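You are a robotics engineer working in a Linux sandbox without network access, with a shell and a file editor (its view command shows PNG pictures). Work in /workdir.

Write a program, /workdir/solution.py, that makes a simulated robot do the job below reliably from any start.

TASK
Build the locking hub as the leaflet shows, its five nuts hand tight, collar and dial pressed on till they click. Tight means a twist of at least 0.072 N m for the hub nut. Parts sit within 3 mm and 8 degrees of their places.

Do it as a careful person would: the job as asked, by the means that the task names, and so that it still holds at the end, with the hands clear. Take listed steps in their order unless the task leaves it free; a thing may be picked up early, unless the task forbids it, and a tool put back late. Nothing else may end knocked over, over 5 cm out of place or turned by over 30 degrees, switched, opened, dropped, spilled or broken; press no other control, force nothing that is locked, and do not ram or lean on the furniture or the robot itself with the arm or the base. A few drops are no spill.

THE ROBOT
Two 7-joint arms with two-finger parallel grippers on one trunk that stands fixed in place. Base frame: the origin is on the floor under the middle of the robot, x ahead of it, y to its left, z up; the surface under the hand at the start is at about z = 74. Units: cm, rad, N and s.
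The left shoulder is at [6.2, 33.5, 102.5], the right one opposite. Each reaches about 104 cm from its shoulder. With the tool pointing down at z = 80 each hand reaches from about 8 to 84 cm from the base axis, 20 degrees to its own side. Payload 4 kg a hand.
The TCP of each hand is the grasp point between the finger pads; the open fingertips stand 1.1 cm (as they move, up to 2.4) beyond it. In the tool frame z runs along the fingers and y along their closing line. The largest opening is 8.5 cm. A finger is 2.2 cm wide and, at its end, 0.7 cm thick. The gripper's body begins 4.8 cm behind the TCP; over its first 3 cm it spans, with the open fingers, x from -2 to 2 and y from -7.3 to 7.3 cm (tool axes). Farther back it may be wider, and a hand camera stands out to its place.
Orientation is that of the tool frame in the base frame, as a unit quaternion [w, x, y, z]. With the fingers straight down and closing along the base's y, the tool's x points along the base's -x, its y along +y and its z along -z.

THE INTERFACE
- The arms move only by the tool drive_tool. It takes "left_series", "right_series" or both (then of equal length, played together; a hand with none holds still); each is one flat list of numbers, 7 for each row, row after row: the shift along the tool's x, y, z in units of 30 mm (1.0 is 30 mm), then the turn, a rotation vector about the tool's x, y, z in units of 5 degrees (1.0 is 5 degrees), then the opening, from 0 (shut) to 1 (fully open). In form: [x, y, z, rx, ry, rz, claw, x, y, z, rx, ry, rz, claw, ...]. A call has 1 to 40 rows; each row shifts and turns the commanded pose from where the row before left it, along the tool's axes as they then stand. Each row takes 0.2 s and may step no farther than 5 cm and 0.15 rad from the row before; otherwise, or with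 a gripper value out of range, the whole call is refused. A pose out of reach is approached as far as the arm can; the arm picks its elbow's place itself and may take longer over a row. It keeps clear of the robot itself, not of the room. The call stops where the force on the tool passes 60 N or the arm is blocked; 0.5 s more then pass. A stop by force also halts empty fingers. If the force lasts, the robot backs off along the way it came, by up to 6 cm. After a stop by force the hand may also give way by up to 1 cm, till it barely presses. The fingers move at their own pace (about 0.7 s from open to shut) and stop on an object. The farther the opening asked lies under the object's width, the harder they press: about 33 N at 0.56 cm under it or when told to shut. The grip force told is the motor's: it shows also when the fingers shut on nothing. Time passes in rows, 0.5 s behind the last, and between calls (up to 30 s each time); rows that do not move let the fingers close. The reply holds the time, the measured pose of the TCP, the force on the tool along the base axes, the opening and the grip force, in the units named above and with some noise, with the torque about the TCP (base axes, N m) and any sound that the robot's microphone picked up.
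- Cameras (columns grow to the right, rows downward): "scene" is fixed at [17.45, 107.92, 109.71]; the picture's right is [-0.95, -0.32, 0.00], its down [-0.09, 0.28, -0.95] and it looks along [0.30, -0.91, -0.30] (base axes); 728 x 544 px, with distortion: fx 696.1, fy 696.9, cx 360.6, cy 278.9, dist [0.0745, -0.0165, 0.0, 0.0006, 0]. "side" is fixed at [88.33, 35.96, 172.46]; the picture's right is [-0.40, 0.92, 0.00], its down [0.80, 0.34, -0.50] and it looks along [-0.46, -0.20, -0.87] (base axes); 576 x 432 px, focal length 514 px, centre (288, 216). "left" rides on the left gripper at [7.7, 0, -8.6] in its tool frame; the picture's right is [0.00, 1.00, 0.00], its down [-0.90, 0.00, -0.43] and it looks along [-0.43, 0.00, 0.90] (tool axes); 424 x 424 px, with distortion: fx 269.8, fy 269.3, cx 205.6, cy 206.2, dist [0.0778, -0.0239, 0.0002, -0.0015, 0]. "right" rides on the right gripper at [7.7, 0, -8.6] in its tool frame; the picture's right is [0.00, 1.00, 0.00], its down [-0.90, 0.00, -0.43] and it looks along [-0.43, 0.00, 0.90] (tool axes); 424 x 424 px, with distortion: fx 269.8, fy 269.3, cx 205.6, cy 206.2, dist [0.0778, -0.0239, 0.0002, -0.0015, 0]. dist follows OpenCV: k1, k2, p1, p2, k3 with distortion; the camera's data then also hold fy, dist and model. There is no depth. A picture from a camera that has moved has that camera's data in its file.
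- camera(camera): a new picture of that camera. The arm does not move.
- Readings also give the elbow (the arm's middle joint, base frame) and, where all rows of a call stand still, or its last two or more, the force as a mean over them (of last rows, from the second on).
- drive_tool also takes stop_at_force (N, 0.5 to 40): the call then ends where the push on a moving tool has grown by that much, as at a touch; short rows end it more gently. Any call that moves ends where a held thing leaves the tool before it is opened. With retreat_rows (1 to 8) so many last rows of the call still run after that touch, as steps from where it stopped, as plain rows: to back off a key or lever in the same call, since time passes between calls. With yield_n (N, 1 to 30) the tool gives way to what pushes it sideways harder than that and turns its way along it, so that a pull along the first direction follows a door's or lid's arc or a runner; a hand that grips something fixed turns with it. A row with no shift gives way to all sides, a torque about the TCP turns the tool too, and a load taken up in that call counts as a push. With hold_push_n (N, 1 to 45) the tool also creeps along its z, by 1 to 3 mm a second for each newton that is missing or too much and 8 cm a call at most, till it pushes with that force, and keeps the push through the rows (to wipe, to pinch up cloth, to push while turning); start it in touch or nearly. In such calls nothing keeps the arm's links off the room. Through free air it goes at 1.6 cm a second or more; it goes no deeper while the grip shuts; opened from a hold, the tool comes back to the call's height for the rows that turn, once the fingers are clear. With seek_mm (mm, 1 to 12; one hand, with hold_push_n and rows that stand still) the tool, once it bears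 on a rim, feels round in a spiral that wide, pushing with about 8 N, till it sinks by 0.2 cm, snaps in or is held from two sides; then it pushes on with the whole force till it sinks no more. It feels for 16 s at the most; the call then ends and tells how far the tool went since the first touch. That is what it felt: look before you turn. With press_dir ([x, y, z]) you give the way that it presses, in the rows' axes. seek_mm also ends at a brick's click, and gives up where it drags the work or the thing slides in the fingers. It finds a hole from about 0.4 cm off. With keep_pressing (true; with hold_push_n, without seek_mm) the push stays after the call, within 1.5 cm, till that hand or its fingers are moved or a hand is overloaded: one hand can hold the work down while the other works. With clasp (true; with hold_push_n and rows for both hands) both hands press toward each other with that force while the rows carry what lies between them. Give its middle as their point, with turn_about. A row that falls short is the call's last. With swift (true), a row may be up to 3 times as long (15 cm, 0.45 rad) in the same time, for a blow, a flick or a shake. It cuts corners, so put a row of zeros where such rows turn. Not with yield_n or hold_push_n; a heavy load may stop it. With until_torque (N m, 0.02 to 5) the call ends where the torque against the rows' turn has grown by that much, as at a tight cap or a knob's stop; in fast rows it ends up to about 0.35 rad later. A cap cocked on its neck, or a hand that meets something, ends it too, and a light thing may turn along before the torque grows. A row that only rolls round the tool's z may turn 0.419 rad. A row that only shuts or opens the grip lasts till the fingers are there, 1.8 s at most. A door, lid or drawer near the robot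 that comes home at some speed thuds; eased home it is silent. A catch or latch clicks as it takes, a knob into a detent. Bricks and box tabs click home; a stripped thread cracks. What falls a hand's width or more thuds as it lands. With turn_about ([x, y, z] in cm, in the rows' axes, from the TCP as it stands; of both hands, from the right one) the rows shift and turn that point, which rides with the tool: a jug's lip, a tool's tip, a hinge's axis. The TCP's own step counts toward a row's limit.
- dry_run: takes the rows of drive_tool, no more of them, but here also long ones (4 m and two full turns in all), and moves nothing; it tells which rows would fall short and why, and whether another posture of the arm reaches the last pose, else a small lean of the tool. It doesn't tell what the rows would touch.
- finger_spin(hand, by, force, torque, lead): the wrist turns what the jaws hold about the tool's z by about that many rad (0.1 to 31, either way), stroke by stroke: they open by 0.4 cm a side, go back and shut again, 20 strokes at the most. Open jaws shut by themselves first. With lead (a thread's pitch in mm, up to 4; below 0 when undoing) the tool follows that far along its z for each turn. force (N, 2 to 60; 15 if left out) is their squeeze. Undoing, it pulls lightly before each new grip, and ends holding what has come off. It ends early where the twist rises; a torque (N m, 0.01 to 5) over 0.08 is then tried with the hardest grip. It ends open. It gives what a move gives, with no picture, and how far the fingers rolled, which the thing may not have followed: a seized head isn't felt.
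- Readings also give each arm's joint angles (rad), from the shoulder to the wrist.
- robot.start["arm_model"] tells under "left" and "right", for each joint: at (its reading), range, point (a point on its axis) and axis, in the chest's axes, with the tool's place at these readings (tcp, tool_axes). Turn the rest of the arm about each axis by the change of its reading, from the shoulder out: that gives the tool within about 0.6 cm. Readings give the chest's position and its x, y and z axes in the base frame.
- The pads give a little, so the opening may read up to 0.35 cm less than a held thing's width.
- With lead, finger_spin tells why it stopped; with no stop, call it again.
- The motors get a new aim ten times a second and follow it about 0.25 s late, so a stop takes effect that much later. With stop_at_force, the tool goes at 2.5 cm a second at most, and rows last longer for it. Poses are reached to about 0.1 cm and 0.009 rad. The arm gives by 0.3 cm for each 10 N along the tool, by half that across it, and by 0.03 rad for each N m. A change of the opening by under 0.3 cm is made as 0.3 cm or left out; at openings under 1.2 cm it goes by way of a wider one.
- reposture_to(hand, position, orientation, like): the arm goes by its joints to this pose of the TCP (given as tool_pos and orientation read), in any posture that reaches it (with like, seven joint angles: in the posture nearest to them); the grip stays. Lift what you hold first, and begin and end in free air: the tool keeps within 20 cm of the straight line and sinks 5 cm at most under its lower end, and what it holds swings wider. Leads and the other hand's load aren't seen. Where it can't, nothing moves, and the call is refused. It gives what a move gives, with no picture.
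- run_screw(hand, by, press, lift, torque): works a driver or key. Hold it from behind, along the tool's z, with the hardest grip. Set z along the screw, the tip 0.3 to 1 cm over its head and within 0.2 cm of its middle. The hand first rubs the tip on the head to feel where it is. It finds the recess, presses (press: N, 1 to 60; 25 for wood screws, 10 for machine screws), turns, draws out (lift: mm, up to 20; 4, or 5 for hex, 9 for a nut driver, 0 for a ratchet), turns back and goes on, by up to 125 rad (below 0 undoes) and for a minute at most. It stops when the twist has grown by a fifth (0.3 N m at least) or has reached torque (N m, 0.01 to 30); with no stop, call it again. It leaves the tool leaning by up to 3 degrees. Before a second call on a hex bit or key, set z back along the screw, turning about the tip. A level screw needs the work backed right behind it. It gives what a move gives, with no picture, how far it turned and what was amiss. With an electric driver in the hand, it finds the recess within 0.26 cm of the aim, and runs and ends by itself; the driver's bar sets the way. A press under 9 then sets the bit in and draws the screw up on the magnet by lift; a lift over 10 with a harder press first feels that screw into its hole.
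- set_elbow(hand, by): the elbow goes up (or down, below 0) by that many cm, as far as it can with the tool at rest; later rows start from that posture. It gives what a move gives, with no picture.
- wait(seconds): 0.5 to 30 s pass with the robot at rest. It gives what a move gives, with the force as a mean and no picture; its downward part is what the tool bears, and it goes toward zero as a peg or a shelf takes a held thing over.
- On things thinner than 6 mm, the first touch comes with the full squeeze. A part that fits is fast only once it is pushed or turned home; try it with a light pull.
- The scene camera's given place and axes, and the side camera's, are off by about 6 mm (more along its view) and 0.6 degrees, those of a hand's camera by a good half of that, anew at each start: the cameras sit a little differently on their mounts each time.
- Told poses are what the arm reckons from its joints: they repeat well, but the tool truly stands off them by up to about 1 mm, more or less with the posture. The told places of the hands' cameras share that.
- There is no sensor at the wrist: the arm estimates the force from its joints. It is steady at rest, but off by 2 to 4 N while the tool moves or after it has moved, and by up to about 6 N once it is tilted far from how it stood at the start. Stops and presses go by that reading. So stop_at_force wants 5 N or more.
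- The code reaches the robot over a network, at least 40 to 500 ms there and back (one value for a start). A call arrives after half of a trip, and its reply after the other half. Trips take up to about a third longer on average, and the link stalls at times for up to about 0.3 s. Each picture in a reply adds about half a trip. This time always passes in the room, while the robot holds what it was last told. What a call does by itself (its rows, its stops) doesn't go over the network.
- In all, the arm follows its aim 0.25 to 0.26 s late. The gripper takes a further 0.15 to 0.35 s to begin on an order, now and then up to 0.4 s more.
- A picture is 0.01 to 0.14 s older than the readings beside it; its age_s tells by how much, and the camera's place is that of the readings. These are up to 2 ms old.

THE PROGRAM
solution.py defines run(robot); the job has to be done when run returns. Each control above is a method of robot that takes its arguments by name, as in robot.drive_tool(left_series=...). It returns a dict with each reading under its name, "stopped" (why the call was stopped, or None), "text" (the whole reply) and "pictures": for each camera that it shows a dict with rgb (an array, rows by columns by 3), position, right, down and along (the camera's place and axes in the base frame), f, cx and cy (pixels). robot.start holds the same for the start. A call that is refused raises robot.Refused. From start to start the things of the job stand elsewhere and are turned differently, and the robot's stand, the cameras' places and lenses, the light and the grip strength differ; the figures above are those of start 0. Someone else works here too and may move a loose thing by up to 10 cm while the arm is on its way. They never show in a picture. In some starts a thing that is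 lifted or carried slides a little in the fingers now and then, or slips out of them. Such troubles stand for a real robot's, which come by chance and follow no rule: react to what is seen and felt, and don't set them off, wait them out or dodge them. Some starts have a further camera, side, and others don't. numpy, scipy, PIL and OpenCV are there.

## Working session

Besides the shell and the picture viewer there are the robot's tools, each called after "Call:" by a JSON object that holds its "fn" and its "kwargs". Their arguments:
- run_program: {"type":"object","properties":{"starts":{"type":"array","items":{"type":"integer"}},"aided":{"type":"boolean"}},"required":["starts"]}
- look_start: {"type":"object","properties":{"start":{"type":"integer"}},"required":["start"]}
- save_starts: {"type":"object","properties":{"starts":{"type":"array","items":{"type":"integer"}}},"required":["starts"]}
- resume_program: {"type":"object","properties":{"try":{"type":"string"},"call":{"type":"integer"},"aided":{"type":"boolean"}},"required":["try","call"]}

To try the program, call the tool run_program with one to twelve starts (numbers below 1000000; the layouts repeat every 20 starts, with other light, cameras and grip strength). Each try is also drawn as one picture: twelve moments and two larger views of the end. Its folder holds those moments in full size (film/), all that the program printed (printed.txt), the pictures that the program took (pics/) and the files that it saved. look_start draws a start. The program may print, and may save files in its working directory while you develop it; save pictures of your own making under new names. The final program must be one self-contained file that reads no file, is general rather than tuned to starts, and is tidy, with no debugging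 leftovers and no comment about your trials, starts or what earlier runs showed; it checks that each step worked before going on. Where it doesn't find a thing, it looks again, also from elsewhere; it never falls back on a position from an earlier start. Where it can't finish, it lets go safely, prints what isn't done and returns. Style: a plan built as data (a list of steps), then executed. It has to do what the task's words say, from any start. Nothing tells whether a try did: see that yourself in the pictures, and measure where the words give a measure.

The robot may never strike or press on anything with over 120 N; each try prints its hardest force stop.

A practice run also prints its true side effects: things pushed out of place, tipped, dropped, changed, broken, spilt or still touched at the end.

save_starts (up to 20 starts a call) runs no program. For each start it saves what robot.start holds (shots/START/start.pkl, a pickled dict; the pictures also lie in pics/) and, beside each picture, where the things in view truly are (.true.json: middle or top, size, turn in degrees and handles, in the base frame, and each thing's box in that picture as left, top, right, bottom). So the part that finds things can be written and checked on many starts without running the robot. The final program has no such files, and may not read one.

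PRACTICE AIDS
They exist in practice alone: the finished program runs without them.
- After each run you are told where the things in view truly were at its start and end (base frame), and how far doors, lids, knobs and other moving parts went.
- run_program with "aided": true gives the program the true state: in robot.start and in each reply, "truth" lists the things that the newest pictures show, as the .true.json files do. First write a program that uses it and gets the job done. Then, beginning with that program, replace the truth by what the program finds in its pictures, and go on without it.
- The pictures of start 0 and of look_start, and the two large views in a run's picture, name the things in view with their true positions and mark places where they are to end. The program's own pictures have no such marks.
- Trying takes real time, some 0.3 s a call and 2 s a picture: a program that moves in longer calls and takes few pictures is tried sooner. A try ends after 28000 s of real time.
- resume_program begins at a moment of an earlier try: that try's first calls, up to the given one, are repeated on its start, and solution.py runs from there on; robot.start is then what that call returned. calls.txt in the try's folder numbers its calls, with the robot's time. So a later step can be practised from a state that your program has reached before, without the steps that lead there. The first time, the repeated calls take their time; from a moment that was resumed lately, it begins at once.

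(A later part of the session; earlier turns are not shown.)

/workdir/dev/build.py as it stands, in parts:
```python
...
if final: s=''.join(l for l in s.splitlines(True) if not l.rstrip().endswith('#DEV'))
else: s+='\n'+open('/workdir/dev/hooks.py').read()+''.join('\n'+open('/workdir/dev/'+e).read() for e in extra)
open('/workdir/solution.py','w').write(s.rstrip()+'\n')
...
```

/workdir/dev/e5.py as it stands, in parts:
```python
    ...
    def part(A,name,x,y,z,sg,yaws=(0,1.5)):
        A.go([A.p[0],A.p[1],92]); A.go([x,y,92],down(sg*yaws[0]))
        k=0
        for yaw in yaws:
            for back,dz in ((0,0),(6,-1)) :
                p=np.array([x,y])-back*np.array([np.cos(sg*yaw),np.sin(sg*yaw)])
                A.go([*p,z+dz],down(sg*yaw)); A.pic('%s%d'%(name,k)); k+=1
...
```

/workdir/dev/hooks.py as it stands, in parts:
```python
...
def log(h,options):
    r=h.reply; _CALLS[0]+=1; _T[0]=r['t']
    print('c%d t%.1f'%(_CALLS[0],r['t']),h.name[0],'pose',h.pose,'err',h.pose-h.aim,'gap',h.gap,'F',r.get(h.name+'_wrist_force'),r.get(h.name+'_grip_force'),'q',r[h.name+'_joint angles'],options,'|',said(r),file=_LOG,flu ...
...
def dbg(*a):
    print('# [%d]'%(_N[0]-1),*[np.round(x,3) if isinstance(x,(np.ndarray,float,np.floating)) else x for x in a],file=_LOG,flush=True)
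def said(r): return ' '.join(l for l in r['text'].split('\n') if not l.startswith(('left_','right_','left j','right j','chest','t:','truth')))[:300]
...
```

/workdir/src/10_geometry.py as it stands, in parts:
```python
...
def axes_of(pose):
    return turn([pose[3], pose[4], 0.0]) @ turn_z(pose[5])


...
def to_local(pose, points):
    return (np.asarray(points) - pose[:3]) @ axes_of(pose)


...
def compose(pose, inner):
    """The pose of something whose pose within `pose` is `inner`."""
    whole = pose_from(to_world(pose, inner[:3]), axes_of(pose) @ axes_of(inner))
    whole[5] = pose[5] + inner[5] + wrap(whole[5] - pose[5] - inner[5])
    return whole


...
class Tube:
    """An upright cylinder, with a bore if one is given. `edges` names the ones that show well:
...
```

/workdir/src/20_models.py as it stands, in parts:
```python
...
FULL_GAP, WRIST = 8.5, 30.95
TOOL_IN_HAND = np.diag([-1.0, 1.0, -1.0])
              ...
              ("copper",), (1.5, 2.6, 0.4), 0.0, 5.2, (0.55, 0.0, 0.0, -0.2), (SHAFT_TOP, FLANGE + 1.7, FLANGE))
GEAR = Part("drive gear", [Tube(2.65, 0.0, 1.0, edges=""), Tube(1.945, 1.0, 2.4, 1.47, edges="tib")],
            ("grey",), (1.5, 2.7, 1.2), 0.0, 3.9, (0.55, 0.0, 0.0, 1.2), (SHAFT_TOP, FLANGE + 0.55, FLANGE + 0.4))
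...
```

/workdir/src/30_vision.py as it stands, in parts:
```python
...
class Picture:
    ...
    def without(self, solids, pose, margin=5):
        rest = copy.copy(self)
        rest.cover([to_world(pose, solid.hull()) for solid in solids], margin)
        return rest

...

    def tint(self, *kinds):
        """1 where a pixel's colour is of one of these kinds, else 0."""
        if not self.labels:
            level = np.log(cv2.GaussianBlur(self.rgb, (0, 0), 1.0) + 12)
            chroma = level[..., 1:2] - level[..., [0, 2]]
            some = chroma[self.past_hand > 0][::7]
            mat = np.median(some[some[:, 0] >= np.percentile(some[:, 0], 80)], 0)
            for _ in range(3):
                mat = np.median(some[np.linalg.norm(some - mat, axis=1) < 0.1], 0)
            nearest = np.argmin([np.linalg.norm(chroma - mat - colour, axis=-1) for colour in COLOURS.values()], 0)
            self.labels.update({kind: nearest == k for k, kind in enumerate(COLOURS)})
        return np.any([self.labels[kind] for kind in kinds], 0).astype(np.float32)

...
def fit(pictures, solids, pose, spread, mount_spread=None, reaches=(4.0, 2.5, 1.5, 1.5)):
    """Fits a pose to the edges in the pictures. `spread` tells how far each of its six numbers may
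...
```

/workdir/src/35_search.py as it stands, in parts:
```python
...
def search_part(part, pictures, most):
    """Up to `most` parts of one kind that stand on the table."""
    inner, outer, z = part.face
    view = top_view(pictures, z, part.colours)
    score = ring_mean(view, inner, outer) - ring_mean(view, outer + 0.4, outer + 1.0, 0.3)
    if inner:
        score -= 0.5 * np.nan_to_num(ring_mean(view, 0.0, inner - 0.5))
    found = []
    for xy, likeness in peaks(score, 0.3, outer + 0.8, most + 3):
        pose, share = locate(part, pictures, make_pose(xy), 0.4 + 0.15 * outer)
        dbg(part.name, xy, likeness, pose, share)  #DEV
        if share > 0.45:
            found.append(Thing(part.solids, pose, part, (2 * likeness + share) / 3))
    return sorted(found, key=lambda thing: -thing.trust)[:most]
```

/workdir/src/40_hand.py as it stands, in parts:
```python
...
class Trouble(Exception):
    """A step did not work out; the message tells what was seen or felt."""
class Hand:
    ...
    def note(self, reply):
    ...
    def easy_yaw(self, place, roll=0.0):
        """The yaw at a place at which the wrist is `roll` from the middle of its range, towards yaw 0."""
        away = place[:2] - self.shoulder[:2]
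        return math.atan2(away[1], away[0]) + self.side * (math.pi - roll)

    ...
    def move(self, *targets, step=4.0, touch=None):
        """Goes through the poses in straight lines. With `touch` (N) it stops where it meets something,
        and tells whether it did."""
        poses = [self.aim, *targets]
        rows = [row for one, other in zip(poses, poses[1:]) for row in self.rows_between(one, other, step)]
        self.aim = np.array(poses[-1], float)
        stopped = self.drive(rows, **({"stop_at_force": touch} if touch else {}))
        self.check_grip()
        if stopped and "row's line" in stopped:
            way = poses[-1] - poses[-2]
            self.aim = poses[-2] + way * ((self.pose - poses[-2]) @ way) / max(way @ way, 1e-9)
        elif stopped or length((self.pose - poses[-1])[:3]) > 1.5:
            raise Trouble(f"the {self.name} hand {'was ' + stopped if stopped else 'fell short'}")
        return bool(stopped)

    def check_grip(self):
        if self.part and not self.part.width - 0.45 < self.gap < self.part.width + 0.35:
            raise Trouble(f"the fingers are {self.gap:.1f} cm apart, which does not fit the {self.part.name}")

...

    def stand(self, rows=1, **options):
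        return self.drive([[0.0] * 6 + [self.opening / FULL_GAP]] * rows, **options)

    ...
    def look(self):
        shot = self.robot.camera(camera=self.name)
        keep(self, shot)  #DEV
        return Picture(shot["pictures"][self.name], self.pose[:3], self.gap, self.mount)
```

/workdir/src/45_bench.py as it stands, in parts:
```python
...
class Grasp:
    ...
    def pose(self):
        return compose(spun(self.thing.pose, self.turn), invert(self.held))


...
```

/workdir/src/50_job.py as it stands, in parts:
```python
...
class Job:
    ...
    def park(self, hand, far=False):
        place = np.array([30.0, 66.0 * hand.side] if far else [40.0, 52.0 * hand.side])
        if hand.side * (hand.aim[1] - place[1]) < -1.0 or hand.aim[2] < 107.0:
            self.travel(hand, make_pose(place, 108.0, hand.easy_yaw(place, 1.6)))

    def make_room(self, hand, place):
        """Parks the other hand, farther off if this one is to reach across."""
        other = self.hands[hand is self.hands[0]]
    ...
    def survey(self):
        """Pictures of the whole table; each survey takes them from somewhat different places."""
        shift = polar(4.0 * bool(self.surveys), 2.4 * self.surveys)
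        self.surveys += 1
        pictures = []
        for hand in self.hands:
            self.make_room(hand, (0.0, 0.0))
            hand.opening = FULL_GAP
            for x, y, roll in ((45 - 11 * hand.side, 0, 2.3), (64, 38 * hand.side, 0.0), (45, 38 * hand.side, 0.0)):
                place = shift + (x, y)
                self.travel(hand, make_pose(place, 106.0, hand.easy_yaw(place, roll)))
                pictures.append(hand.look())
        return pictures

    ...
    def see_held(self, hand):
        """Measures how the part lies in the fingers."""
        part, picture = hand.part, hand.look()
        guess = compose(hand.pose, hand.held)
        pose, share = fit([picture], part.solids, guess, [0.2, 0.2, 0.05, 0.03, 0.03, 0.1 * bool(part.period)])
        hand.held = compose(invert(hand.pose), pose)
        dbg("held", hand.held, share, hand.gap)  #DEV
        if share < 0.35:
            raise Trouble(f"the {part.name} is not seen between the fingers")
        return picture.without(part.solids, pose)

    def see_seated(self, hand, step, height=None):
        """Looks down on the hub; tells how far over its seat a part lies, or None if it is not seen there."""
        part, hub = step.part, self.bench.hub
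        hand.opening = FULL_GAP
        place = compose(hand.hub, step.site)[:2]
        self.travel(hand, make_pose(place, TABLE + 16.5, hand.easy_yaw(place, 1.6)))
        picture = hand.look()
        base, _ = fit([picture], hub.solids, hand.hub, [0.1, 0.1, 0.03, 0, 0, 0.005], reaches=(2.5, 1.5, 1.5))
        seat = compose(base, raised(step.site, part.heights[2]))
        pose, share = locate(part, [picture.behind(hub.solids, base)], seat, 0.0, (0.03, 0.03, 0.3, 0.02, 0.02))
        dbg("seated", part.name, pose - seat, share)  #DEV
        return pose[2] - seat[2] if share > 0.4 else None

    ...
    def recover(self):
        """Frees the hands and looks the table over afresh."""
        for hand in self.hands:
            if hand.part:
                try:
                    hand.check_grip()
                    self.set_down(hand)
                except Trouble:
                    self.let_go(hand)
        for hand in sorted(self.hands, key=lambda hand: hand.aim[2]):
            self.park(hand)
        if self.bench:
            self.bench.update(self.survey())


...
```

View /workdir/dev/b.png

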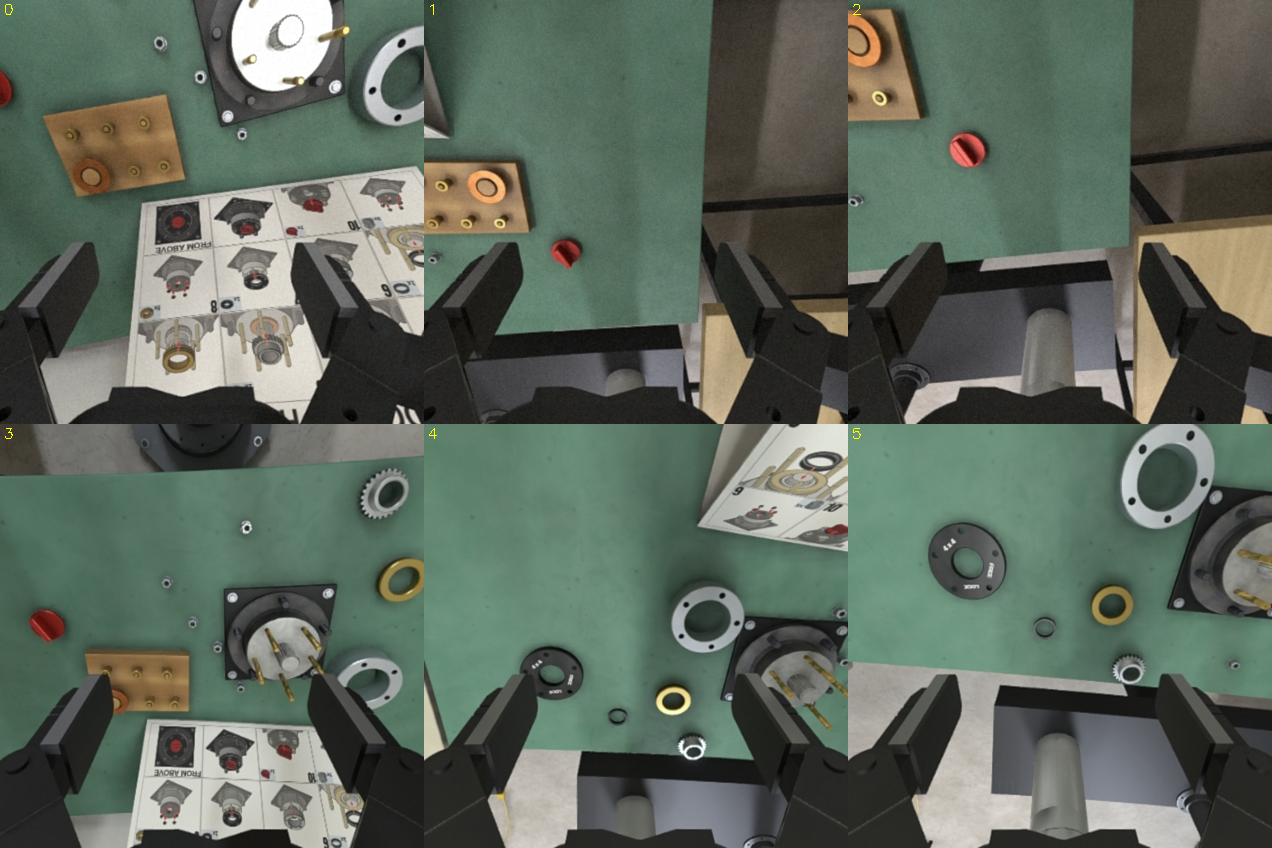

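View /workdir/dev/a.png

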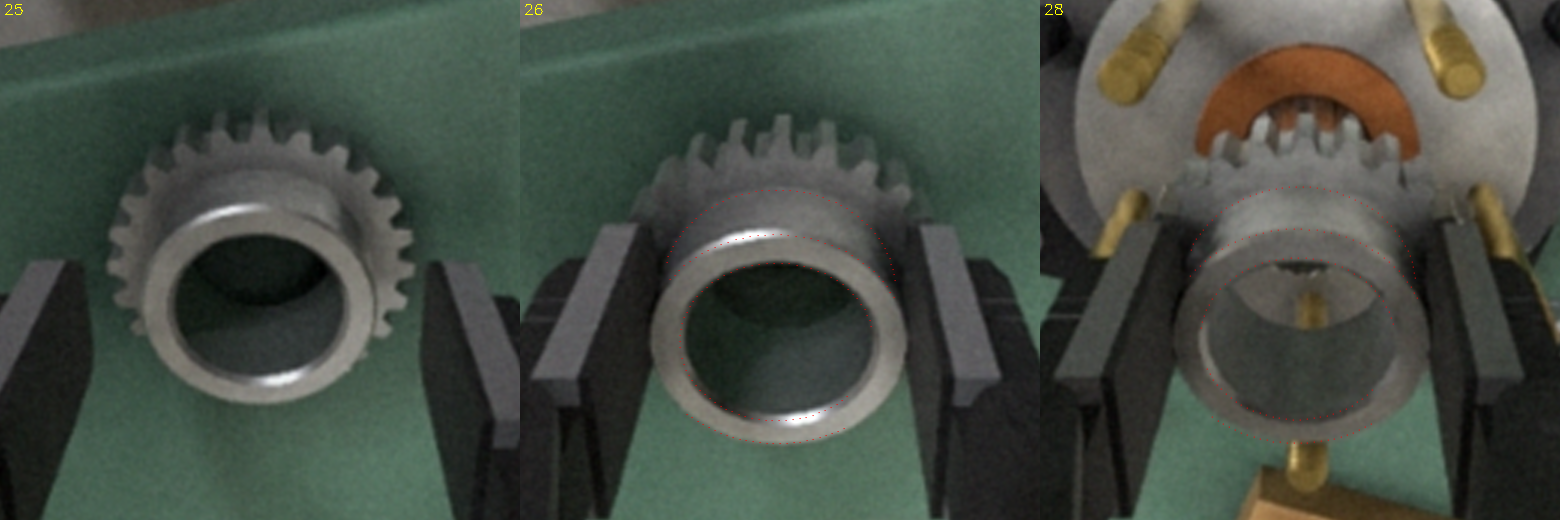

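```bash
cd /workdir && python - <<'E'
p='src/20_models.py'; s=open(p).read()
s=s.replace('Tube(2.65, 0.0, 1.0, edges="")','Tube(2.65, 0.0, 1.0, 1.47, edges="j")')
open(p,'w').write(s)
p='src/30_vision.py'; s=open(p).read()
s=s.replace('''    def tint(self''','''    def within(self, pose):
        """The same picture, for things whose poses are given within another pose."""
        rest = copy.copy(self)
        rest.told_place, rest.told_axes = to_local(pose, self.told_place), axes_of(pose).T @ self.told_axes
        return rest

    def tint(self''')
open(p,'w').write(s)
p='src/40_hand.py'; s=open(p).read()
s=s.replace('''        self.check_grip()
        if stopped and "row's line" in stopped:''','''        self.check_grip()
        if stopped and "left the tool" in stopped and not self.part and len(targets) == 1:
            return self.move(*targets, step=step, touch=touch)
        if stopped and "row's line" in stopped:''')
s=s.replace('''    def stand(self''','''    def straighten(self):
        """Brings the elbow back over the line from shoulder to hand, if it has strayed."""
        joints = self.reply[self.name + "_joint angles"]
        if joints[1] < 0 or abs(joints[2]) > 0.6:
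            azimuth = self.easy_yaw(self.aim, math.pi)
            like = [-self.side * azimuth, 0.35, 0.0, 1.3, 0.0, 1.5, self.side * (self.easy_yaw(self.aim) - self.aim[5])]
            x, y, z, w = Rotation.from_matrix(axes_of(self.aim) @ TOOL_IN_HAND).as_quat().tolist()
            self.note(self.robot.reposture_to(hand=self.name, position=self.aim[:3].tolist(),
                                              orientation=[w, x, y, z], like=[float(angle) for angle in like]))
            log(self, "reposture")  #DEV

    def stand(self''')
open(p,'w').write(s)
p='src/50_job.py'; s=open(p).read()
s=s.replace("[30.0, 66.0 * hand.side] if far else [40.0, 52.0 * hand.side]","[34.0, 68.0 * hand.side] if far else [46.0, 54.0 * hand.side]")
s=s.replace('''hand.easy_yaw(place, 1.6)))

    def make_room''','''hand.easy_yaw(place, 1.6)))
            hand.straighten()

    def make_room''')
s=s.replace('''        pictures = []
        for hand in self.hands:
            self.make_room(hand, (0.0, 0.0))
            hand.opening = FULL_GAP
            for x, y, roll in ((45 - 11 * hand.side, 0, 2.3), (64, 38 * hand.side, 0.0), (45, 38 * hand.side, 0.0)):''','''        pictures = []
        for hand in self.hands:
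            self.park(hand)
        for hand in self.hands:
            self.make_room(hand, (0.0, 0.0))
            hand.opening = FULL_GAP
            for x, y, roll in ((50, 38 * hand.side, 0.0), (66, 34 * hand.side, 0.0), (45 - 11 * hand.side, 0, 2.3)):''')
a=s.index('        part, picture = hand.part, hand.look()'); b=s.index('    def see_seated')
s=s[:a]+'''        part, picture = hand.part, hand.look()
        spread = [0.2, 0.1, 0.05, 0.005, 0.04, 0.1 * bool(part.period)]
        hand.held, share = fit([picture.within(hand.pose)], part.solids, hand.held, spread)
        dbg("held", hand.held, share, hand.gap)  #DEV
        if share < 0.35:
            raise Trouble(f"the {part.name} is not seen between the fingers")
        return picture.without(part.solids, compose(hand.pose, hand.held))

'''+s[b:]
s=s.replace('''        for hand in sorted(self.hands, key=lambda hand: hand.aim[2]):
            self.park(hand)
''','')
open(p,'w').write(s)
p='dev/hooks.py'; s=open(p).read()
s=s.replace("""*[np.round(x,3) if isinstance(x,(np.ndarray,float,np.floating)) else x for x in a],file""","""*[np.round(x,3) if isinstance(x,(np.ndarray,float,np.floating)) else str(x).replace('array','').replace('  ',' ') for x in a],file""")
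open(p,'w').write(s)
E
sed -i 's/dbg(part.name, xy, likeness, pose, share)  #DEV/dbg("?", part.name, xy, likeness, pose, share)  #DEV/' src/35_search.py
python dev/build.py
```

```text
1252 lines
```

Call:
{"fn": "run_program", "kwargs": {"starts": [62,64,65,66,67,68], "aided": true}}

```text
start 62: the program ran to its end; ended at 1572 s after 514 calls; force stops 0; side effects: none; picture: runs/015_start62/film.png
truly, at the start (base frame, cm): thrust washer middle [54.4, -15.8, 77.2], turned -105.0 degrees; drive gear middle [27.9, 34.5, 75.2], turned -53.0 degrees; clutch ring middle [50.6, 32.0, 74.7], turned 109.0 degrees; hub body middle [27.9, 17.9, 75.7], turned 71.0 degrees; hub cover middle [47.3, 45.2, 74.6], turned 154.0 degrees; stud spacer middle [51.1, -5.2, 77.2], turned -105.0 degrees; stud spacer middle [49.8, -10.0, 77.2], turned -105.0 degrees; stud spacer middle [48.5, -14.8, 77.2], turned -105.0 degrees; stud spacer middle [57.4, -5.7, 77.2], turned -105.0 degrees; stud spacer middle [56.2, -9.9, 77.2], turned -105.0 degrees; retaining collar middle [35.3, 43.8, 74.4], turned -32.0 degrees; hub nut middle [31.3, -10.0, 74.6], turned -153.0 degrees; hub nut middle [43.6, -30.7, 74.6], turned 170.0 degrees; hub nut middle [24.9, 7.3, 74.6], turned 102.0 degrees; hub nut middle [27.6, -11.4, 74.6], turned 149.0 degrees; hub nut middle [46.0, -25.7, 74.6], turned 147.0 degrees
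truly, at the end (base frame, cm): thrust washer middle [42.5, 11.0, 79.4], turned -117.0 degrees; drive gear middle [42.5, 11.0, 80.8], turned -113.0 degrees; clutch ring middle [42.5, 11.0, 81.3], turned 101.0 degrees; hub body middle [42.5, 11.0, 80.9], turned 54.0 degrees; hub cover middle [42.5, 11.0, 83.2], turned 126.0 degrees; stud spacer middle [38.9, 8.4, 84.0], turned -87.0 degrees; stud spacer middle [43.9, 15.2, 84.0], turned -114.0 degrees; stud spacer middle [46.9, 11.0, 84.0], turned -107.0 degrees; stud spacer middle [43.8, 6.9, 84.0], turned -107.0 degrees; stud spacer middle [38.9, 13.7, 84.0], turned -107.0 degrees; retaining collar middle [42.5, 11.0, 82.4], turned -63.0 degrees; hub nut middle [43.9, 15.2, 84.9], turned -121.0 degrees; hub nut middle [38.9, 13.6, 84.9], turned 119.0 degrees; hub nut middle [46.9, 11.0, 84.9], turned 78.0 degrees; hub nut middle [38.9, 8.4, 84.9], turned 59.0 degrees; hub nut middle [43.9, 6.8, 84.9], turned -4.0 degrees
thrust washer onto the shaft: the fingers are 0.0 cm apart, which does not fit the thrust washer
nut tight on stud 1: the nut did not meet the stud
The hub is built.

start 64: the program ran to its end; ended at 320 s after 177 calls; force stops 0; side effects: none; picture: runs/015_start64/film.png
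truly, at the start (base frame, cm): thrust washer middle [65.9, -16.0, 77.2], turned -87.0 degrees; drive gear middle [43.0, 26.2, 75.2], turned -121.0 degrees; clutch ring middle [46.6, 38.5, 74.7], turned -30.0 degrees; hub body middle [60.2, 30.3, 75.7], turned -80.0 degrees; hub cover middle [65.3, 50.0, 74.6], turned 48.0 degrees; stud spacer middle [59.5, -6.9, 77.2], turned -87.0 degrees; stud spacer middle [59.7, -11.9, 77.2], turned -87.0 degrees; stud spacer middle [59.9, -16.9, 77.2], turned -87.0 degrees; stud spacer middle [65.6, -5.4, 77.2], turned -87.0 degrees; stud spacer middle [65.8, -9.8, 77.2], turned -87.0 degrees; retaining collar middle [41.6, 13.6, 74.4], turned -153.0 degrees; hub nut middle [58.8, 21.5, 74.6], turned -22.0 degrees; hub nut middle [52.8, -27.7, 74.6], turned -70.0 degrees; hub nut middle [64.9, 1.2, 74.6], turned 47.0 degrees; hub nut middle [68.3, 4.7, 74.6], turned 87.0 degrees; hub nut middle [61.0, -23.5, 74.6], turned -76.0 degrees
truly, at the end (base frame, cm): thrust washer middle [57.5, 11.0, 79.4], turned -58.0 degrees; drive gear middle [57.5, 11.0, 80.8], turned -130.0 degrees; clutch ring middle [57.5, 11.0, 81.3], turned -49.0 degrees; hub body middle [60.2, 30.3, 75.7], turned -80.0 degrees; hub cover middle [65.3, 50.0, 74.6], turned 48.0 degrees; stud spacer middle [59.3, -6.8, 77.2], turned -88.0 degrees; stud spacer middle [59.5, -11.8, 77.2], turned -88.0 degrees; stud spacer middle [59.6, -16.7, 77.2], turned -88.0 degrees; stud spacer middle [65.4, -5.3, 77.2], turned -88.0 degrees; stud spacer middle [65.6, -9.7, 77.2], turned -88.0 degrees; retaining collar middle [57.5, 11.0, 82.4], turned -138.0 degrees; hub nut middle [58.8, 21.5, 74.6], turned -22.0 degrees; hub nut middle [52.8, -27.7, 74.6], turned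 -70.0 degrees; hub nut middle [64.9, 1.2, 74.6], turned 47.0 degrees; hub nut middle [68.3, 4.7, 74.6], turned 87.0 degrees; hub nut middle [61.0, -23.5, 74.6], turned -76.0 degrees
thrust washer onto the shaft: the fingers are 0.0 cm apart, which does not fit the thrust washer
retaining collar pressed onto the shaft: the left hand fell short
retaining collar pressed onto the shaft: the left hand fell short
retaining collar pressed onto the shaft: the left hand fell short
Not done: retaining collar pressed onto the shaft; hub body over the studs; hub cover over the studs; spacer onto stud 1; spacer onto stud 2; spacer onto stud 3; spacer onto stud 4; spacer onto stud 5; nut tight on stud 1; nut tight on stud 3; nut tight on stud 5; nut tight on stud 2; nut tight on stud 4; dial pressed into the cover

start 65: the program ran to its end; ended at 1537 s after 464 calls; force stops 0; side effects: none; picture: runs/015_start65/film.png
truly, at the start (base frame, cm): thrust washer middle [53.9, -21.3, 77.2], turned -96.0 degrees; drive gear middle [60.0, 4.4, 75.2], turned -116.0 degrees; clutch ring middle [38.9, 50.3, 74.7], turned 155.0 degrees; hub body middle [47.5, 23.8, 75.7], turned -68.0 degrees; hub cover middle [54.4, 44.2, 74.6], turned -108.0 degrees; stud spacer middle [49.0, -11.3, 77.2], turned -96.0 degrees; stud spacer middle [48.4, -16.2, 77.2], turned -96.0 degrees; stud spacer middle [47.9, -21.2, 77.2], turned -96.0 degrees; stud spacer middle [55.3, -10.7, 77.2], turned -96.0 degrees; stud spacer middle [54.8, -15.1, 77.2], turned -96.0 degrees; retaining collar middle [63.1, 29.1, 74.4], turned 9.0 degrees; hub nut middle [31.7, 3.8, 74.6], turned 127.0 degrees; hub nut middle [31.7, -1.8, 74.6], turned -82.0 degrees; hub nut middle [74.8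, -22.9, 74.6], turned 173.0 degrees; hub nut middle [62.7, -19.1, 74.6], turned 23.0 degrees; hub nut middle [43.9, -4.6, 74.6], turned 109.0 degrees
truly, at the end (base frame, cm): thrust washer middle [47.5, 6.1, 79.4], turned -42.0 degrees; drive gear middle [47.5, 6.0, 80.8], turned 178.0 degrees; clutch ring middle [47.6, 6.0, 81.3], turned 112.0 degrees; hub body middle [47.5, 6.0, 80.9], turned -90.0 degrees; hub cover middle [47.5, 6.1, 83.2], turned -162.0 degrees; stud spacer middle [48.8, 10.2, 84.0], turned -36.0 degrees; stud spacer middle [51.9, 6.1, 84.0], turned -53.0 degrees; stud spacer middle [48.8, 1.9, 84.0], turned -35.0 degrees; stud spacer middle [43.9, 3.4, 84.0], turned -54.0 degrees; stud spacer middle [43.9, 8.6, 84.0], turned -53.0 degrees; retaining collar middle [47.5, 6.0, 82.4], turned -2.0 degrees; hub nut middle [48.9, 1.8, 84.9], turned 76.0 degrees; hub nut middle [51.9, 6.0, 84.9], turned 178.0 degrees; hub nut middle [48.9, 10.2, 84.9], turned 116.0 degrees; hub nut middle [43.9, 8.6, 84.9], turned -65.0 degrees; hub nut middle [43.9, 3.4, 84.9], turned 16.0 degrees
dial pressed into the cover: the right hand fell short
dial pressed into the cover: the right hand fell short
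dial pressed into the cover: the right hand fell short
Not done: dial pressed into the cover

start 66: the program ran to its end; ended at 1511 s after 468 calls; force stops 0; side effects: none; picture: runs/015_start66/film.png
truly, at the start (base frame, cm): thrust washer middle [57.2, -28.0, 77.2], turned -90.0 degrees; drive gear middle [32.0, 36.6, 75.2], turned -79.0 degrees; clutch ring middle [36.5, 25.0, 74.7], turned 109.0 degrees; hub body middle [51.2, 16.7, 75.7], turned 54.0 degrees; hub cover middle [58.1, 33.0, 74.6], turned 175.0 degrees; stud spacer middle [51.2, -18.6, 77.2], turned -90.0 degrees; stud spacer middle [51.2, -23.6, 77.2], turned -90.0 degrees; stud spacer middle [51.2, -28.6, 77.2], turned -90.0 degrees; stud spacer middle [57.4, -17.4, 77.2], turned -90.0 degrees; stud spacer middle [57.4, -21.8, 77.2], turned -90.0 degrees; retaining collar middle [43.9, 34.3, 74.4], turned 0.0 degrees; hub nut middle [57.5, 0.0, 74.6], turned -37.0 degrees; hub nut middle [34.2, -2.0, 74.6], turned -90.0 degrees; hub nut middle [62.5, -5.7, 74.6], turned -92.0 degrees; hub nut middle [27.2, 11.3, 74.6], turned -68.0 degrees; hub nut middle [28.3, 3.7, 74.6], turned -54.0 degrees
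truly, at the end (base frame, cm): thrust washer middle [47.5, 1.0, 79.4], turned -60.0 degrees; drive gear middle [47.5, 1.0, 80.8], turned -98.0 degrees; clutch ring middle [47.4, 1.0, 81.3], turned 112.0 degrees; hub body middle [47.5, 1.0, 80.9], turned -18.0 degrees; hub cover middle [47.5, 1.1, 83.2], turned 126.0 degrees; stud spacer middle [48.8, 5.2, 84.0], turned -107.0 degrees; stud spacer middle [43.9, -1.6, 84.0], turned -88.0 degrees; stud spacer middle [48.9, -3.1, 84.0], turned -122.0 degrees; stud spacer middle [44.0, 3.7, 84.0], turned -120.0 degrees; stud spacer middle [51.9, 1.1, 84.0], turned -87.0 degrees; retaining collar middle [47.5, 1.0, 82.4], turned -21.0 degrees; hub nut middle [43.9, -1.6, 84.9], turned -101.0 degrees; hub nut middle [43.9, 3.6, 84.9], turned 174.0 degrees; hub nut middle [51.9, 1.0, 84.9], turned 175.0 degrees; hub nut middle [48.9, -3.2, 84.9], turned -136.0 degrees; hub nut middle [48.9, 5.2, 84.9], turned 130.0 degrees
The hub is built.

start 67: the program ran to its end; ended at 220 s after 114 calls; force stops 0; side effects: none; picture: runs/015_start67/film.png
truly, at the start (base frame, cm): thrust washer middle [65.6, -27.0, 77.2], turned -72.0 degrees; drive gear middle [37.1, -8.0, 75.2], turned 176.0 degrees; clutch ring middle [36.4, 33.8, 74.7], turned 27.0 degrees; hub body middle [58.5, 41.9, 75.7], turned -79.0 degrees; hub cover middle [35.1, 14.4, 74.6], turned -177.0 degrees; stud spacer middle [56.9, -20.0, 77.2], turned -72.0 degrees; stud spacer middle [58.5, -24.8, 77.2], turned -72.0 degrees; stud spacer middle [60.1, -29.5, 77.2], turned -72.0 degrees; stud spacer middle [62.4, -16.9, 77.2], turned -72.0 degrees; stud spacer middle [63.8, -21.1, 77.2], turned -72.0 degrees; retaining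 collar middle [46.9, 19.5, 74.4], turned 76.0 degrees; hub nut middle [63.1, -8.5, 74.6], turned 138.0 degrees; hub nut middle [57.6, -10.1, 74.6], turned 138.0 degrees; hub nut middle [38.5, -22.7, 74.6], turned 55.0 degrees; hub nut middle [36.6, -31.0, 74.6], turned 4.0 degrees; hub nut middle [42.2, -42.0, 74.6], turned 178.0 degrees
truly, at the end (base frame, cm): thrust washer middle [52.5, 1.0, 79.4], turned -59.0 degrees; drive gear middle [52.5, 1.0, 80.8], turned 150.0 degrees; clutch ring middle [36.4, 33.8, 74.7], turned 27.0 degrees; hub body middle [58.5, 41.9, 75.7], turned -79.0 degrees; hub cover middle [35.1, 14.4, 74.6], turned -177.0 degrees; stud spacer middle [56.9, -20.0, 77.2], turned -72.0 degrees; stud spacer middle [58.5, -24.8, 77.2], turned -72.0 degrees; stud spacer middle [60.1, -29.5, 77.2], turned -72.0 degrees; stud spacer middle [62.4, -16.9, 77.2], turned -72.0 degrees; stud spacer middle [63.8, -21.1, 77.2], turned -72.0 degrees; retaining collar middle [46.9, 19.5, 74.4], turned 76.0 degrees; hub nut middle [63.1, -8.5, 74.6], turned 138.0 degrees; hub nut middle [57.6, -10.1, 74.6], turned 138.0 degrees; hub nut middle [38.5, -22.7, 74.6], turned 55.0 degrees; hub nut middle [36.6, -31.0, 74.6], turned 4.0 degrees; hub nut middle [42.2, -42.0, 74.6], turned 178.0 degrees
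drive gear onto the shaft: the drive gear is not seen on its seat
drive gear onto the shaft: it is not in sight
drive gear onto the shaft: it is not in sight
Not done: drive gear onto the shaft; clutch ring onto the gear; retaining collar pressed onto the shaft; hub body over the studs; hub cover over the studs; spacer onto stud 1; spacer onto stud 2; spacer onto stud 3; spacer onto stud 4; spacer onto stud 5; nut tight on stud 1; nut tight on stud 3; nut tight on stud 5; nut tight on stud 2; nut tight on stud 4; dial pressed into the cover

start 68: the program ran to its end; ended at 1539 s after 497 calls; force stops 0; side effects: none; picture: runs/015_start68/film.png
truly, at the start (base frame, cm): thrust washer middle [49.8, -21.2, 77.2], turned -107.0 degrees; drive gear middle [31.5, 21.4, 75.2], turned 85.0 degrees; clutch ring middle [35.4, 4.9, 74.7], turned -75.0 degrees; hub body middle [51.4, 26.6, 75.7], turned -71.0 degrees; hub cover middle [53.3, 51.4, 74.6], turned 164.0 degrees; stud spacer middle [46.8, -10.4, 77.2], turned -107.0 degrees; stud spacer middle [45.4, -15.2, 77.2], turned -107.0 degrees; stud spacer middle [43.9, -20.0, 77.2], turned -107.0 degrees; stud spacer middle [53.1, -11.1, 77.2], turned -107.0 degrees; stud spacer middle [51.8, -15.3, 77.2], turned -107.0 degrees; retaining collar middle [35.3, 54.2, 74.4], turned -159.0 degrees; hub nut middle [27.9, 7.1, 74.6], turned -128.0 degrees; hub nut middle [65.8, 2.1, 74.6], turned 49.0 degrees; hub nut middle [27.8, -17.1, 74.6], turned -163.0 degrees; hub nut middle [27.8, -5.9, 74.6], turned -68.0 degrees; hub nut middle [36.8, -2.0, 74.6], turned -81.0 degrees
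truly, at the end (base frame, cm): thrust washer middle [47.5, 11.0, 79.4], turned -117.0 degrees; drive gear middle [47.5, 11.0, 80.8], turned 99.0 degrees; clutch ring middle [47.5, 10.9, 81.3], turned -13.0 degrees; hub body middle [47.5, 11.0, 80.9], turned -162.0 degrees; hub cover middle [47.5, 11.0, 83.2], turned 126.0 degrees; stud spacer middle [48.9, 15.3, 84.0], turned -121.0 degrees; stud spacer middle [48.8, 6.9, 84.0], turned -121.0 degrees; stud spacer middle [43.9, 8.4, 84.0], turned -121.0 degrees; stud spacer middle [43.9, 13.6, 84.0], turned -121.0 degrees; stud spacer middle [51.9, 11.0, 84.0], turned -108.0 degrees; retaining collar middle [47.5, 11.0, 82.4], turned 147.0 degrees; hub nut middle [48.9, 6.8, 84.9], turned -160.0 degrees; hub nut middle [43.9, 8.4, 84.9], turned -41.0 degrees; hub nut middle [48.9, 15.2, 84.9], turned 117.0 degrees; hub nut middle [43.9, 13.6, 84.9], turned -65.0 degrees; hub nut middle [51.9, 11.0, 84.9], turned 177.0 degrees
spacer onto stud 4: the stud spacer is not where it was seen
nut tight on stud 5: the hub nut is not where it was seen
dial pressed into the cover: the right hand fell short
dial pressed into the cover: the right hand fell short
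dial pressed into the cover: the right hand fell short
Not done: dial pressed into the cover
```

```bash
cd /workdir; cat > dev/tr.py <<'E'
import sys,re
def short(l):
    l=re.sub(r'\s+',' ',l.strip()).replace('[ ','[').replace(' ]',']')
    l=l.replace("the force on the tool changed by as much as was asked; the commanded pose now lies on the row's line, as far along as the tool got",'touch').replace("; the commanded pose is now the measured one",'').replace("(1 is at the shoulder)",'').replace("out of reach, approached as far as the arm can",'OOR')
    if '-q' not in sys.argv: l=re.sub(r' q \[[^\]]*\]','',l)
    return l[:260]
if __name__=='__main__':
    L=open(f'/workdir/runs/{sys.argv[1]}/motion.txt').read().splitlines(); n=int(sys.argv[2]); which=[int(a) for a in sys.argv[3:] if a.isdigit()]
    T=[k for k,l in enumerate(L) if 'TROUBLE' in l]
    for j,k in enumerate(T):
        if which and j not in which: continue
        print('-----',sys.argv[1],j)
        for l in [l for l in L[:k+1] if ' pic ' not in l and '] ? ' not in l][-n-1:]: print(short(l))
E
python dev/tr.py 015_start62 9; python dev/tr.py 015_start64 9 0;  python dev/tr.py 015_start64 4 1 -q; python dev/tr.py 015_start65 4 0 -q;  python dev/tr.py 015_start67 4 0; python dev/tr.py 015_start68 3 0 1 2 -q
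```

```text
----- 015_start62 0
## call 41 t 86.0 thrust washer onto the shaft
c42 t95.5 r pose [53.8 -15.19 83.97 0. 0. -0.95] err [-0.068 -0.015 0.322 0. 0. 0.001] gap 6.53 F [-0.2, -0.9, 0.0] 0.2 {} |
# [18] seen thrust washer [54.277 -15.787 77.039 0. 0. 4.449] [0.089 -0.164] 0.873
# [18] grasp right [53.957 -15.34 79.09 0. 0. -0.951] 0.111 False
c44 t96.9 r pose [53.95 -15.28 82.01 0. 0. -0.951] err [-0.007 0.06 0.32 0. 0. -0.001] gap 6.53 F [0.0, 0.9, 0.9] 0.1 {} |
c45 t98.3 r pose [53.92 -15.39 80.03 -0.001 -0.002 -0.951] err [-0.045 0.009 0.26 -0.001 -0.002 -0.001] gap 6.53 F [-0.1, 0.9, 0.8] 0.1 {'stop_at_force': 8} |
# [19] seen thrust washer [54.269 -15.797 77.093 0. 0. 4.449] [-0.008 -0.01] 0.804
c47 t99.9 r pose [53.97 -15.35 79.19 -0.001 -0.002 -0.951] err [-0.025 0.009 0.306 -0.002 -0.004 -0.002] gap 6.53 F [0.0, -0.1, 0.6] 0.0 {'stop_at_force': 8} |
c48 t102.2 r pose [54.18 -15.27 79.92 0.004 -0.006 -0.951] err [0.185 0.089 1.036 0.003 -0.008 -0.002] gap 0.0 F [-0.4, -0.7, 12.9] 28.6 {} |
## call 48 t 102.2 thrust washer onto the shaft TROUBLE the fingers are 0.0 cm apart, which does not fit the thrust washer
----- 015_start62 1
c336 t528.9 r pose [46.86 10.95 89.06 -0.003 0.002 -1.24] err [-0.312 -0.042 0.277 -0.007 0.005 0.] gap 1.32 F [0.4, -0.1, -0.2] 37.7 {'stop_at_force': 8} |
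# true in hand [-0.039 0.061 -2.81] tilt 0 yaw -2.635
# [96] held [-0.004 -0.012 -2.807 0. -0.001 -0.002] 0.748 1.32
# [96] hub now [-0.003 -0.026 0.004 0. 0. -0.] 0.71
c338 t530.3 r pose [46.79 11.02 88.49 0.004 -0.001 -1.25] err [-0.338 -0.022 0.276 -0.002 0.004 -0.001] gap 1.32 F [0.8, 0.3, -0.4] 37.3 {'stop_at_force': 8} |
c339 t531.6 r pose [46.86 10.95 88.09 0.004 -0.001 -1.25] err [-0.294 -0.072 0.275 0.002 0.003 -0.003] gap 1.32 F [0.2, 0.6, 0.3] 37.7 {'stop_at_force': 8} |
# [96] miss [0.044 -0.05 -0.001 0.004 -0.001 -0.001]
c340 t534.3 r pose [46.81 10.99 87.75 -0.003 0.002 -1.25] err [-0.301 -0.081 0.684 -0.001 0.006 -0.004] gap 1.32 F [-1.1, -0.7, 4.7] 38.2 {'stop_at_force': 6} |
# [96] touch [-0.006 -0.01 0.639 -0.003 0.002 -0.001] False
## call 340 t 534.3 nut tight on stud 1 TROUBLE the nut did not meet the stud
----- 015_start64 0
## call 40 t 79.8 thrust washer onto the shaft
c41 t87.8 r pose [66.08 -15.5 83.81 -0.004 0.002 -1.852] err [-0.076 -0.007 0.16 -0.004 0.002 0.001] gap 6.53 F [-1.9, 0.7, 0.8] 0.0 {} |
# [18] seen thrust washer [65.868 -16.117 77.007 0. 0. 4.748] [-0.135 -0.096] 0.794
# [18] grasp right [66.021 -15.589 79.058 0. 0. -1.852] 0.242 False
c43 t89.1 r pose [65.97 -15.55 81.83 -0.001 0.002 -1.852] err [-0.051 0.039 0.172 -0.001 0.002 0.001] gap 6.53 F [-1.5, 1.3, 1.9] 0.1 {} |
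c44 t90.5 r pose [65.99 -15.63 79.96 -0.003 0. -1.855] err [-0.082 -0.003 0.075 -0.004 0.002 -0.002] gap 6.53 F [-2.2, -0.2, 1.9] 0.0 {'stop_at_force': 8} |
# [19] seen thrust washer [65.871 -16.08 77.002 0. 0. 4.748] [0.002 0.037] 0.688
c46 t92.2 r pose [66.08 -15.58 79.19 0. 0. -1.855] err [-0.026 -0.031 0.212 -0.004 0.002 -0.004] gap 6.53 F [-1.1, -0.6, 1.5] 0.1 {'stop_at_force': 8} |
c47 t94.5 r pose [66.31 -15.47 79.98 0.005 -0.006 -1.855] err [0.204 0.079 1.002 0.001 -0.004 -0.004] gap 0.0 F [-2.7, 0.2, 11.6] 32.1 {} |
## call 47 t 94.5 thrust washer onto the shaft TROUBLE the fingers are 0.0 cm apart, which does not fit the thrust washer
----- 015_start64 1
c160 t280.2 l pose [57.57 10.97 85.13 -0.001 0.002 1.264] err [0.058 -0.264 -0.348 -0.005 -0.002 0.005] gap 3.19 F [-2.9, 2.2, 22.0] 5.1 q [0.398, 0.775, -0.005, 1.349, 0.002, 1.019, 1.477] {'hold_push_n': 24} | heard: snap
# [48] press 24 [0.058 -0.264 -0.198 -0.005 -0.002 0.005] snap
c161 t281.3 l pose [57.55 10.95 85.14 0.006 -0.001 1.257] err [0.038 -0.284 -0.188 0.002 -0.004 -0.002] gap 3.17 F [-1.4, -1.0, 19.4] 3.4 q [0.403, 0.773, -0.003, 1.351, 0.009, 1.019, 1.477] {} |
c162 t282.6 l pose [57.43 11.32 85.27 0.009 0.004 1.26] err [-0.082 0.086 -1.558 0.006 0.001 0.] gap 3.08 F [2.2, -1.3, -2.0] 0.0 q [0.4, 0.77, -0.003, 1.353, 0.012, 1.026, 1.475] {} |
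## call 162 t 282.6 retaining collar pressed onto the shaft TROUBLE the left hand fell short
----- 015_start65 0
# [118] press 24 [-0.001 0.162 0.041 0.003 -0.007 0.] snap
c453 t1511.4 r pose [47.43 5.96 86.74 0.011 -0.003 -1.54] err [-0.001 0.162 0.041 0.004 -0.005 0.] gap 1.0 F [-2.8, -0.6, 22.5] 40.4 q [0.52, 0.812, -0.44, 1.3, 0.349, 1.093, 0.607] {} |
c454 t1513.7 r pose [47.43 5.96 86.75 0.01 -0.004 -1.54] err [-0.001 0.162 0.051 0.003 -0.007 0.] gap 1.6 F [-0.6, 0.4, -0.8] 0.0 q [0.522, 0.812, -0.438, 1.3, 0.347, 1.094, 0.607] {} |
c455 t1515.5 r pose [47.4 5.77 89.2 0.007 0.007 -1.54] err [-0.031 -0.028 -1.549 -0. 0.005 0.] gap 1.6 F [-0.5, 2.1, -1.2] 0.0 q [0.517, 0.789, -0.449, 1.262, 0.332, 1.164, 0.625] {} |
## call 455 t 1515.5 dial pressed into the cover TROUBLE the right hand fell short
----- 015_start67 0
c82 t139.5 r pose [52.41 1.49 86.68 0.039 0.006 -1.253] err [-0.165 -0.026 0.227 0.003 -0.004 0.004] gap 4.64 F [-0.4, 2.0, -1.9] 0.0 {} |
c83 t141.1 r pose [52.35 1.5 88.65 0.037 0.007 -1.251] err [-0.225 -0.016 0.171 0.001 -0.003 0.005] gap 8.52 F [-0.4, 1.1, -1.9] 0.1 {} |
c84 t142.4 r pose [52.33 1. 90.68 0. 0. -0.898] err [-0.217 -0.057 0.18 0. 0. 0.003] gap 8.52 F [0.8, 1.8, -0.8] 0.1 {} |
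# [29] seated drive gear [-0.001 0.005 -0.012 -0.006 -0.003 0.] 0.367
## call 85 t 142.4 drive gear onto the shaft TROUBLE the drive gear is not seen on its seat
----- 015_start68 0
## call 252 t 366.5 spacer onto stud 4
c253 t373.4 r pose [25.76 -49.95 81.4 0.005 -0.006 -2.197] err [-0.167 0.054 0.226 0.005 -0.006 0.003] gap 3.05 F [0.1, 2.1, 1.8] 0.1 q [-0.902, 0.379, -0.222, 2.414, 0.206, 0.365, 1.449] {} |
# [72] seen stud spacer [26.075 -50.131 73.998 0. 0. 0.] [0.148 -0.128] 0.419
## call 254 t 373.4 spacer onto stud 4 TROUBLE the stud spacer is not where it was seen
----- 015_start68 1
## call 365 t 849.7 nut tight on stud 5
c366 t853.0 r pose [27.61 -17.17 81.64 0.004 0.002 -1.036] err [-0.168 -0.008 -0.115 0.004 0.002 -0.003] gap 2.55 F [1.3, 0.5, 0.2] 0.1 q [0.267, 0.412, -0.454, 2.381, 0.435, 0.424, 1.019] {} |
# [103] seen hub nut [28.779 -17.92 74.002 0. 0. 0.132] [1.001 -0.759] 0.002
## call 367 t 853.0 nut tight on stud 5 TROUBLE the hub nut is not where it was seen
----- 015_start68 2
c482 t1501.1 r pose [47.54 11.19 86.77 -0.03 0.001 -1.543] err [-0.192 0.089 -0.098 0.007 -0.002 0.004] gap 1.0 F [-10.1, -5.6, 23.8] 33.9 q [0.703, 0.897, -0.271, 1.072, 0.241, 1.229, 0.635] {} |
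c483 t1503.0 r pose [47.62 11.18 86.78 -0.028 -0. -1.545] err [-0.112 0.079 -0.088 0.009 -0.004 0.001] gap 1.6 F [0.3, 0.5, 2.0] 0.6 q [0.702, 0.892, -0.271, 1.077, 0.241, 1.22, 0.634] {} |
c484 t1504.5 r pose [47.87 11.06 89.29 -0.048 0.008 -1.545] err [0.138 -0.041 -1.628 -0.011 0.005 0.001] gap 1.6 F [0.1, 1.4, -1.3] 0.2 q [0.71, 0.887, -0.267, 1.004, 0.239, 1.321, 0.644] {} |
## call 484 t 1504.5 dial pressed into the cover TROUBLE the right hand fell short
```

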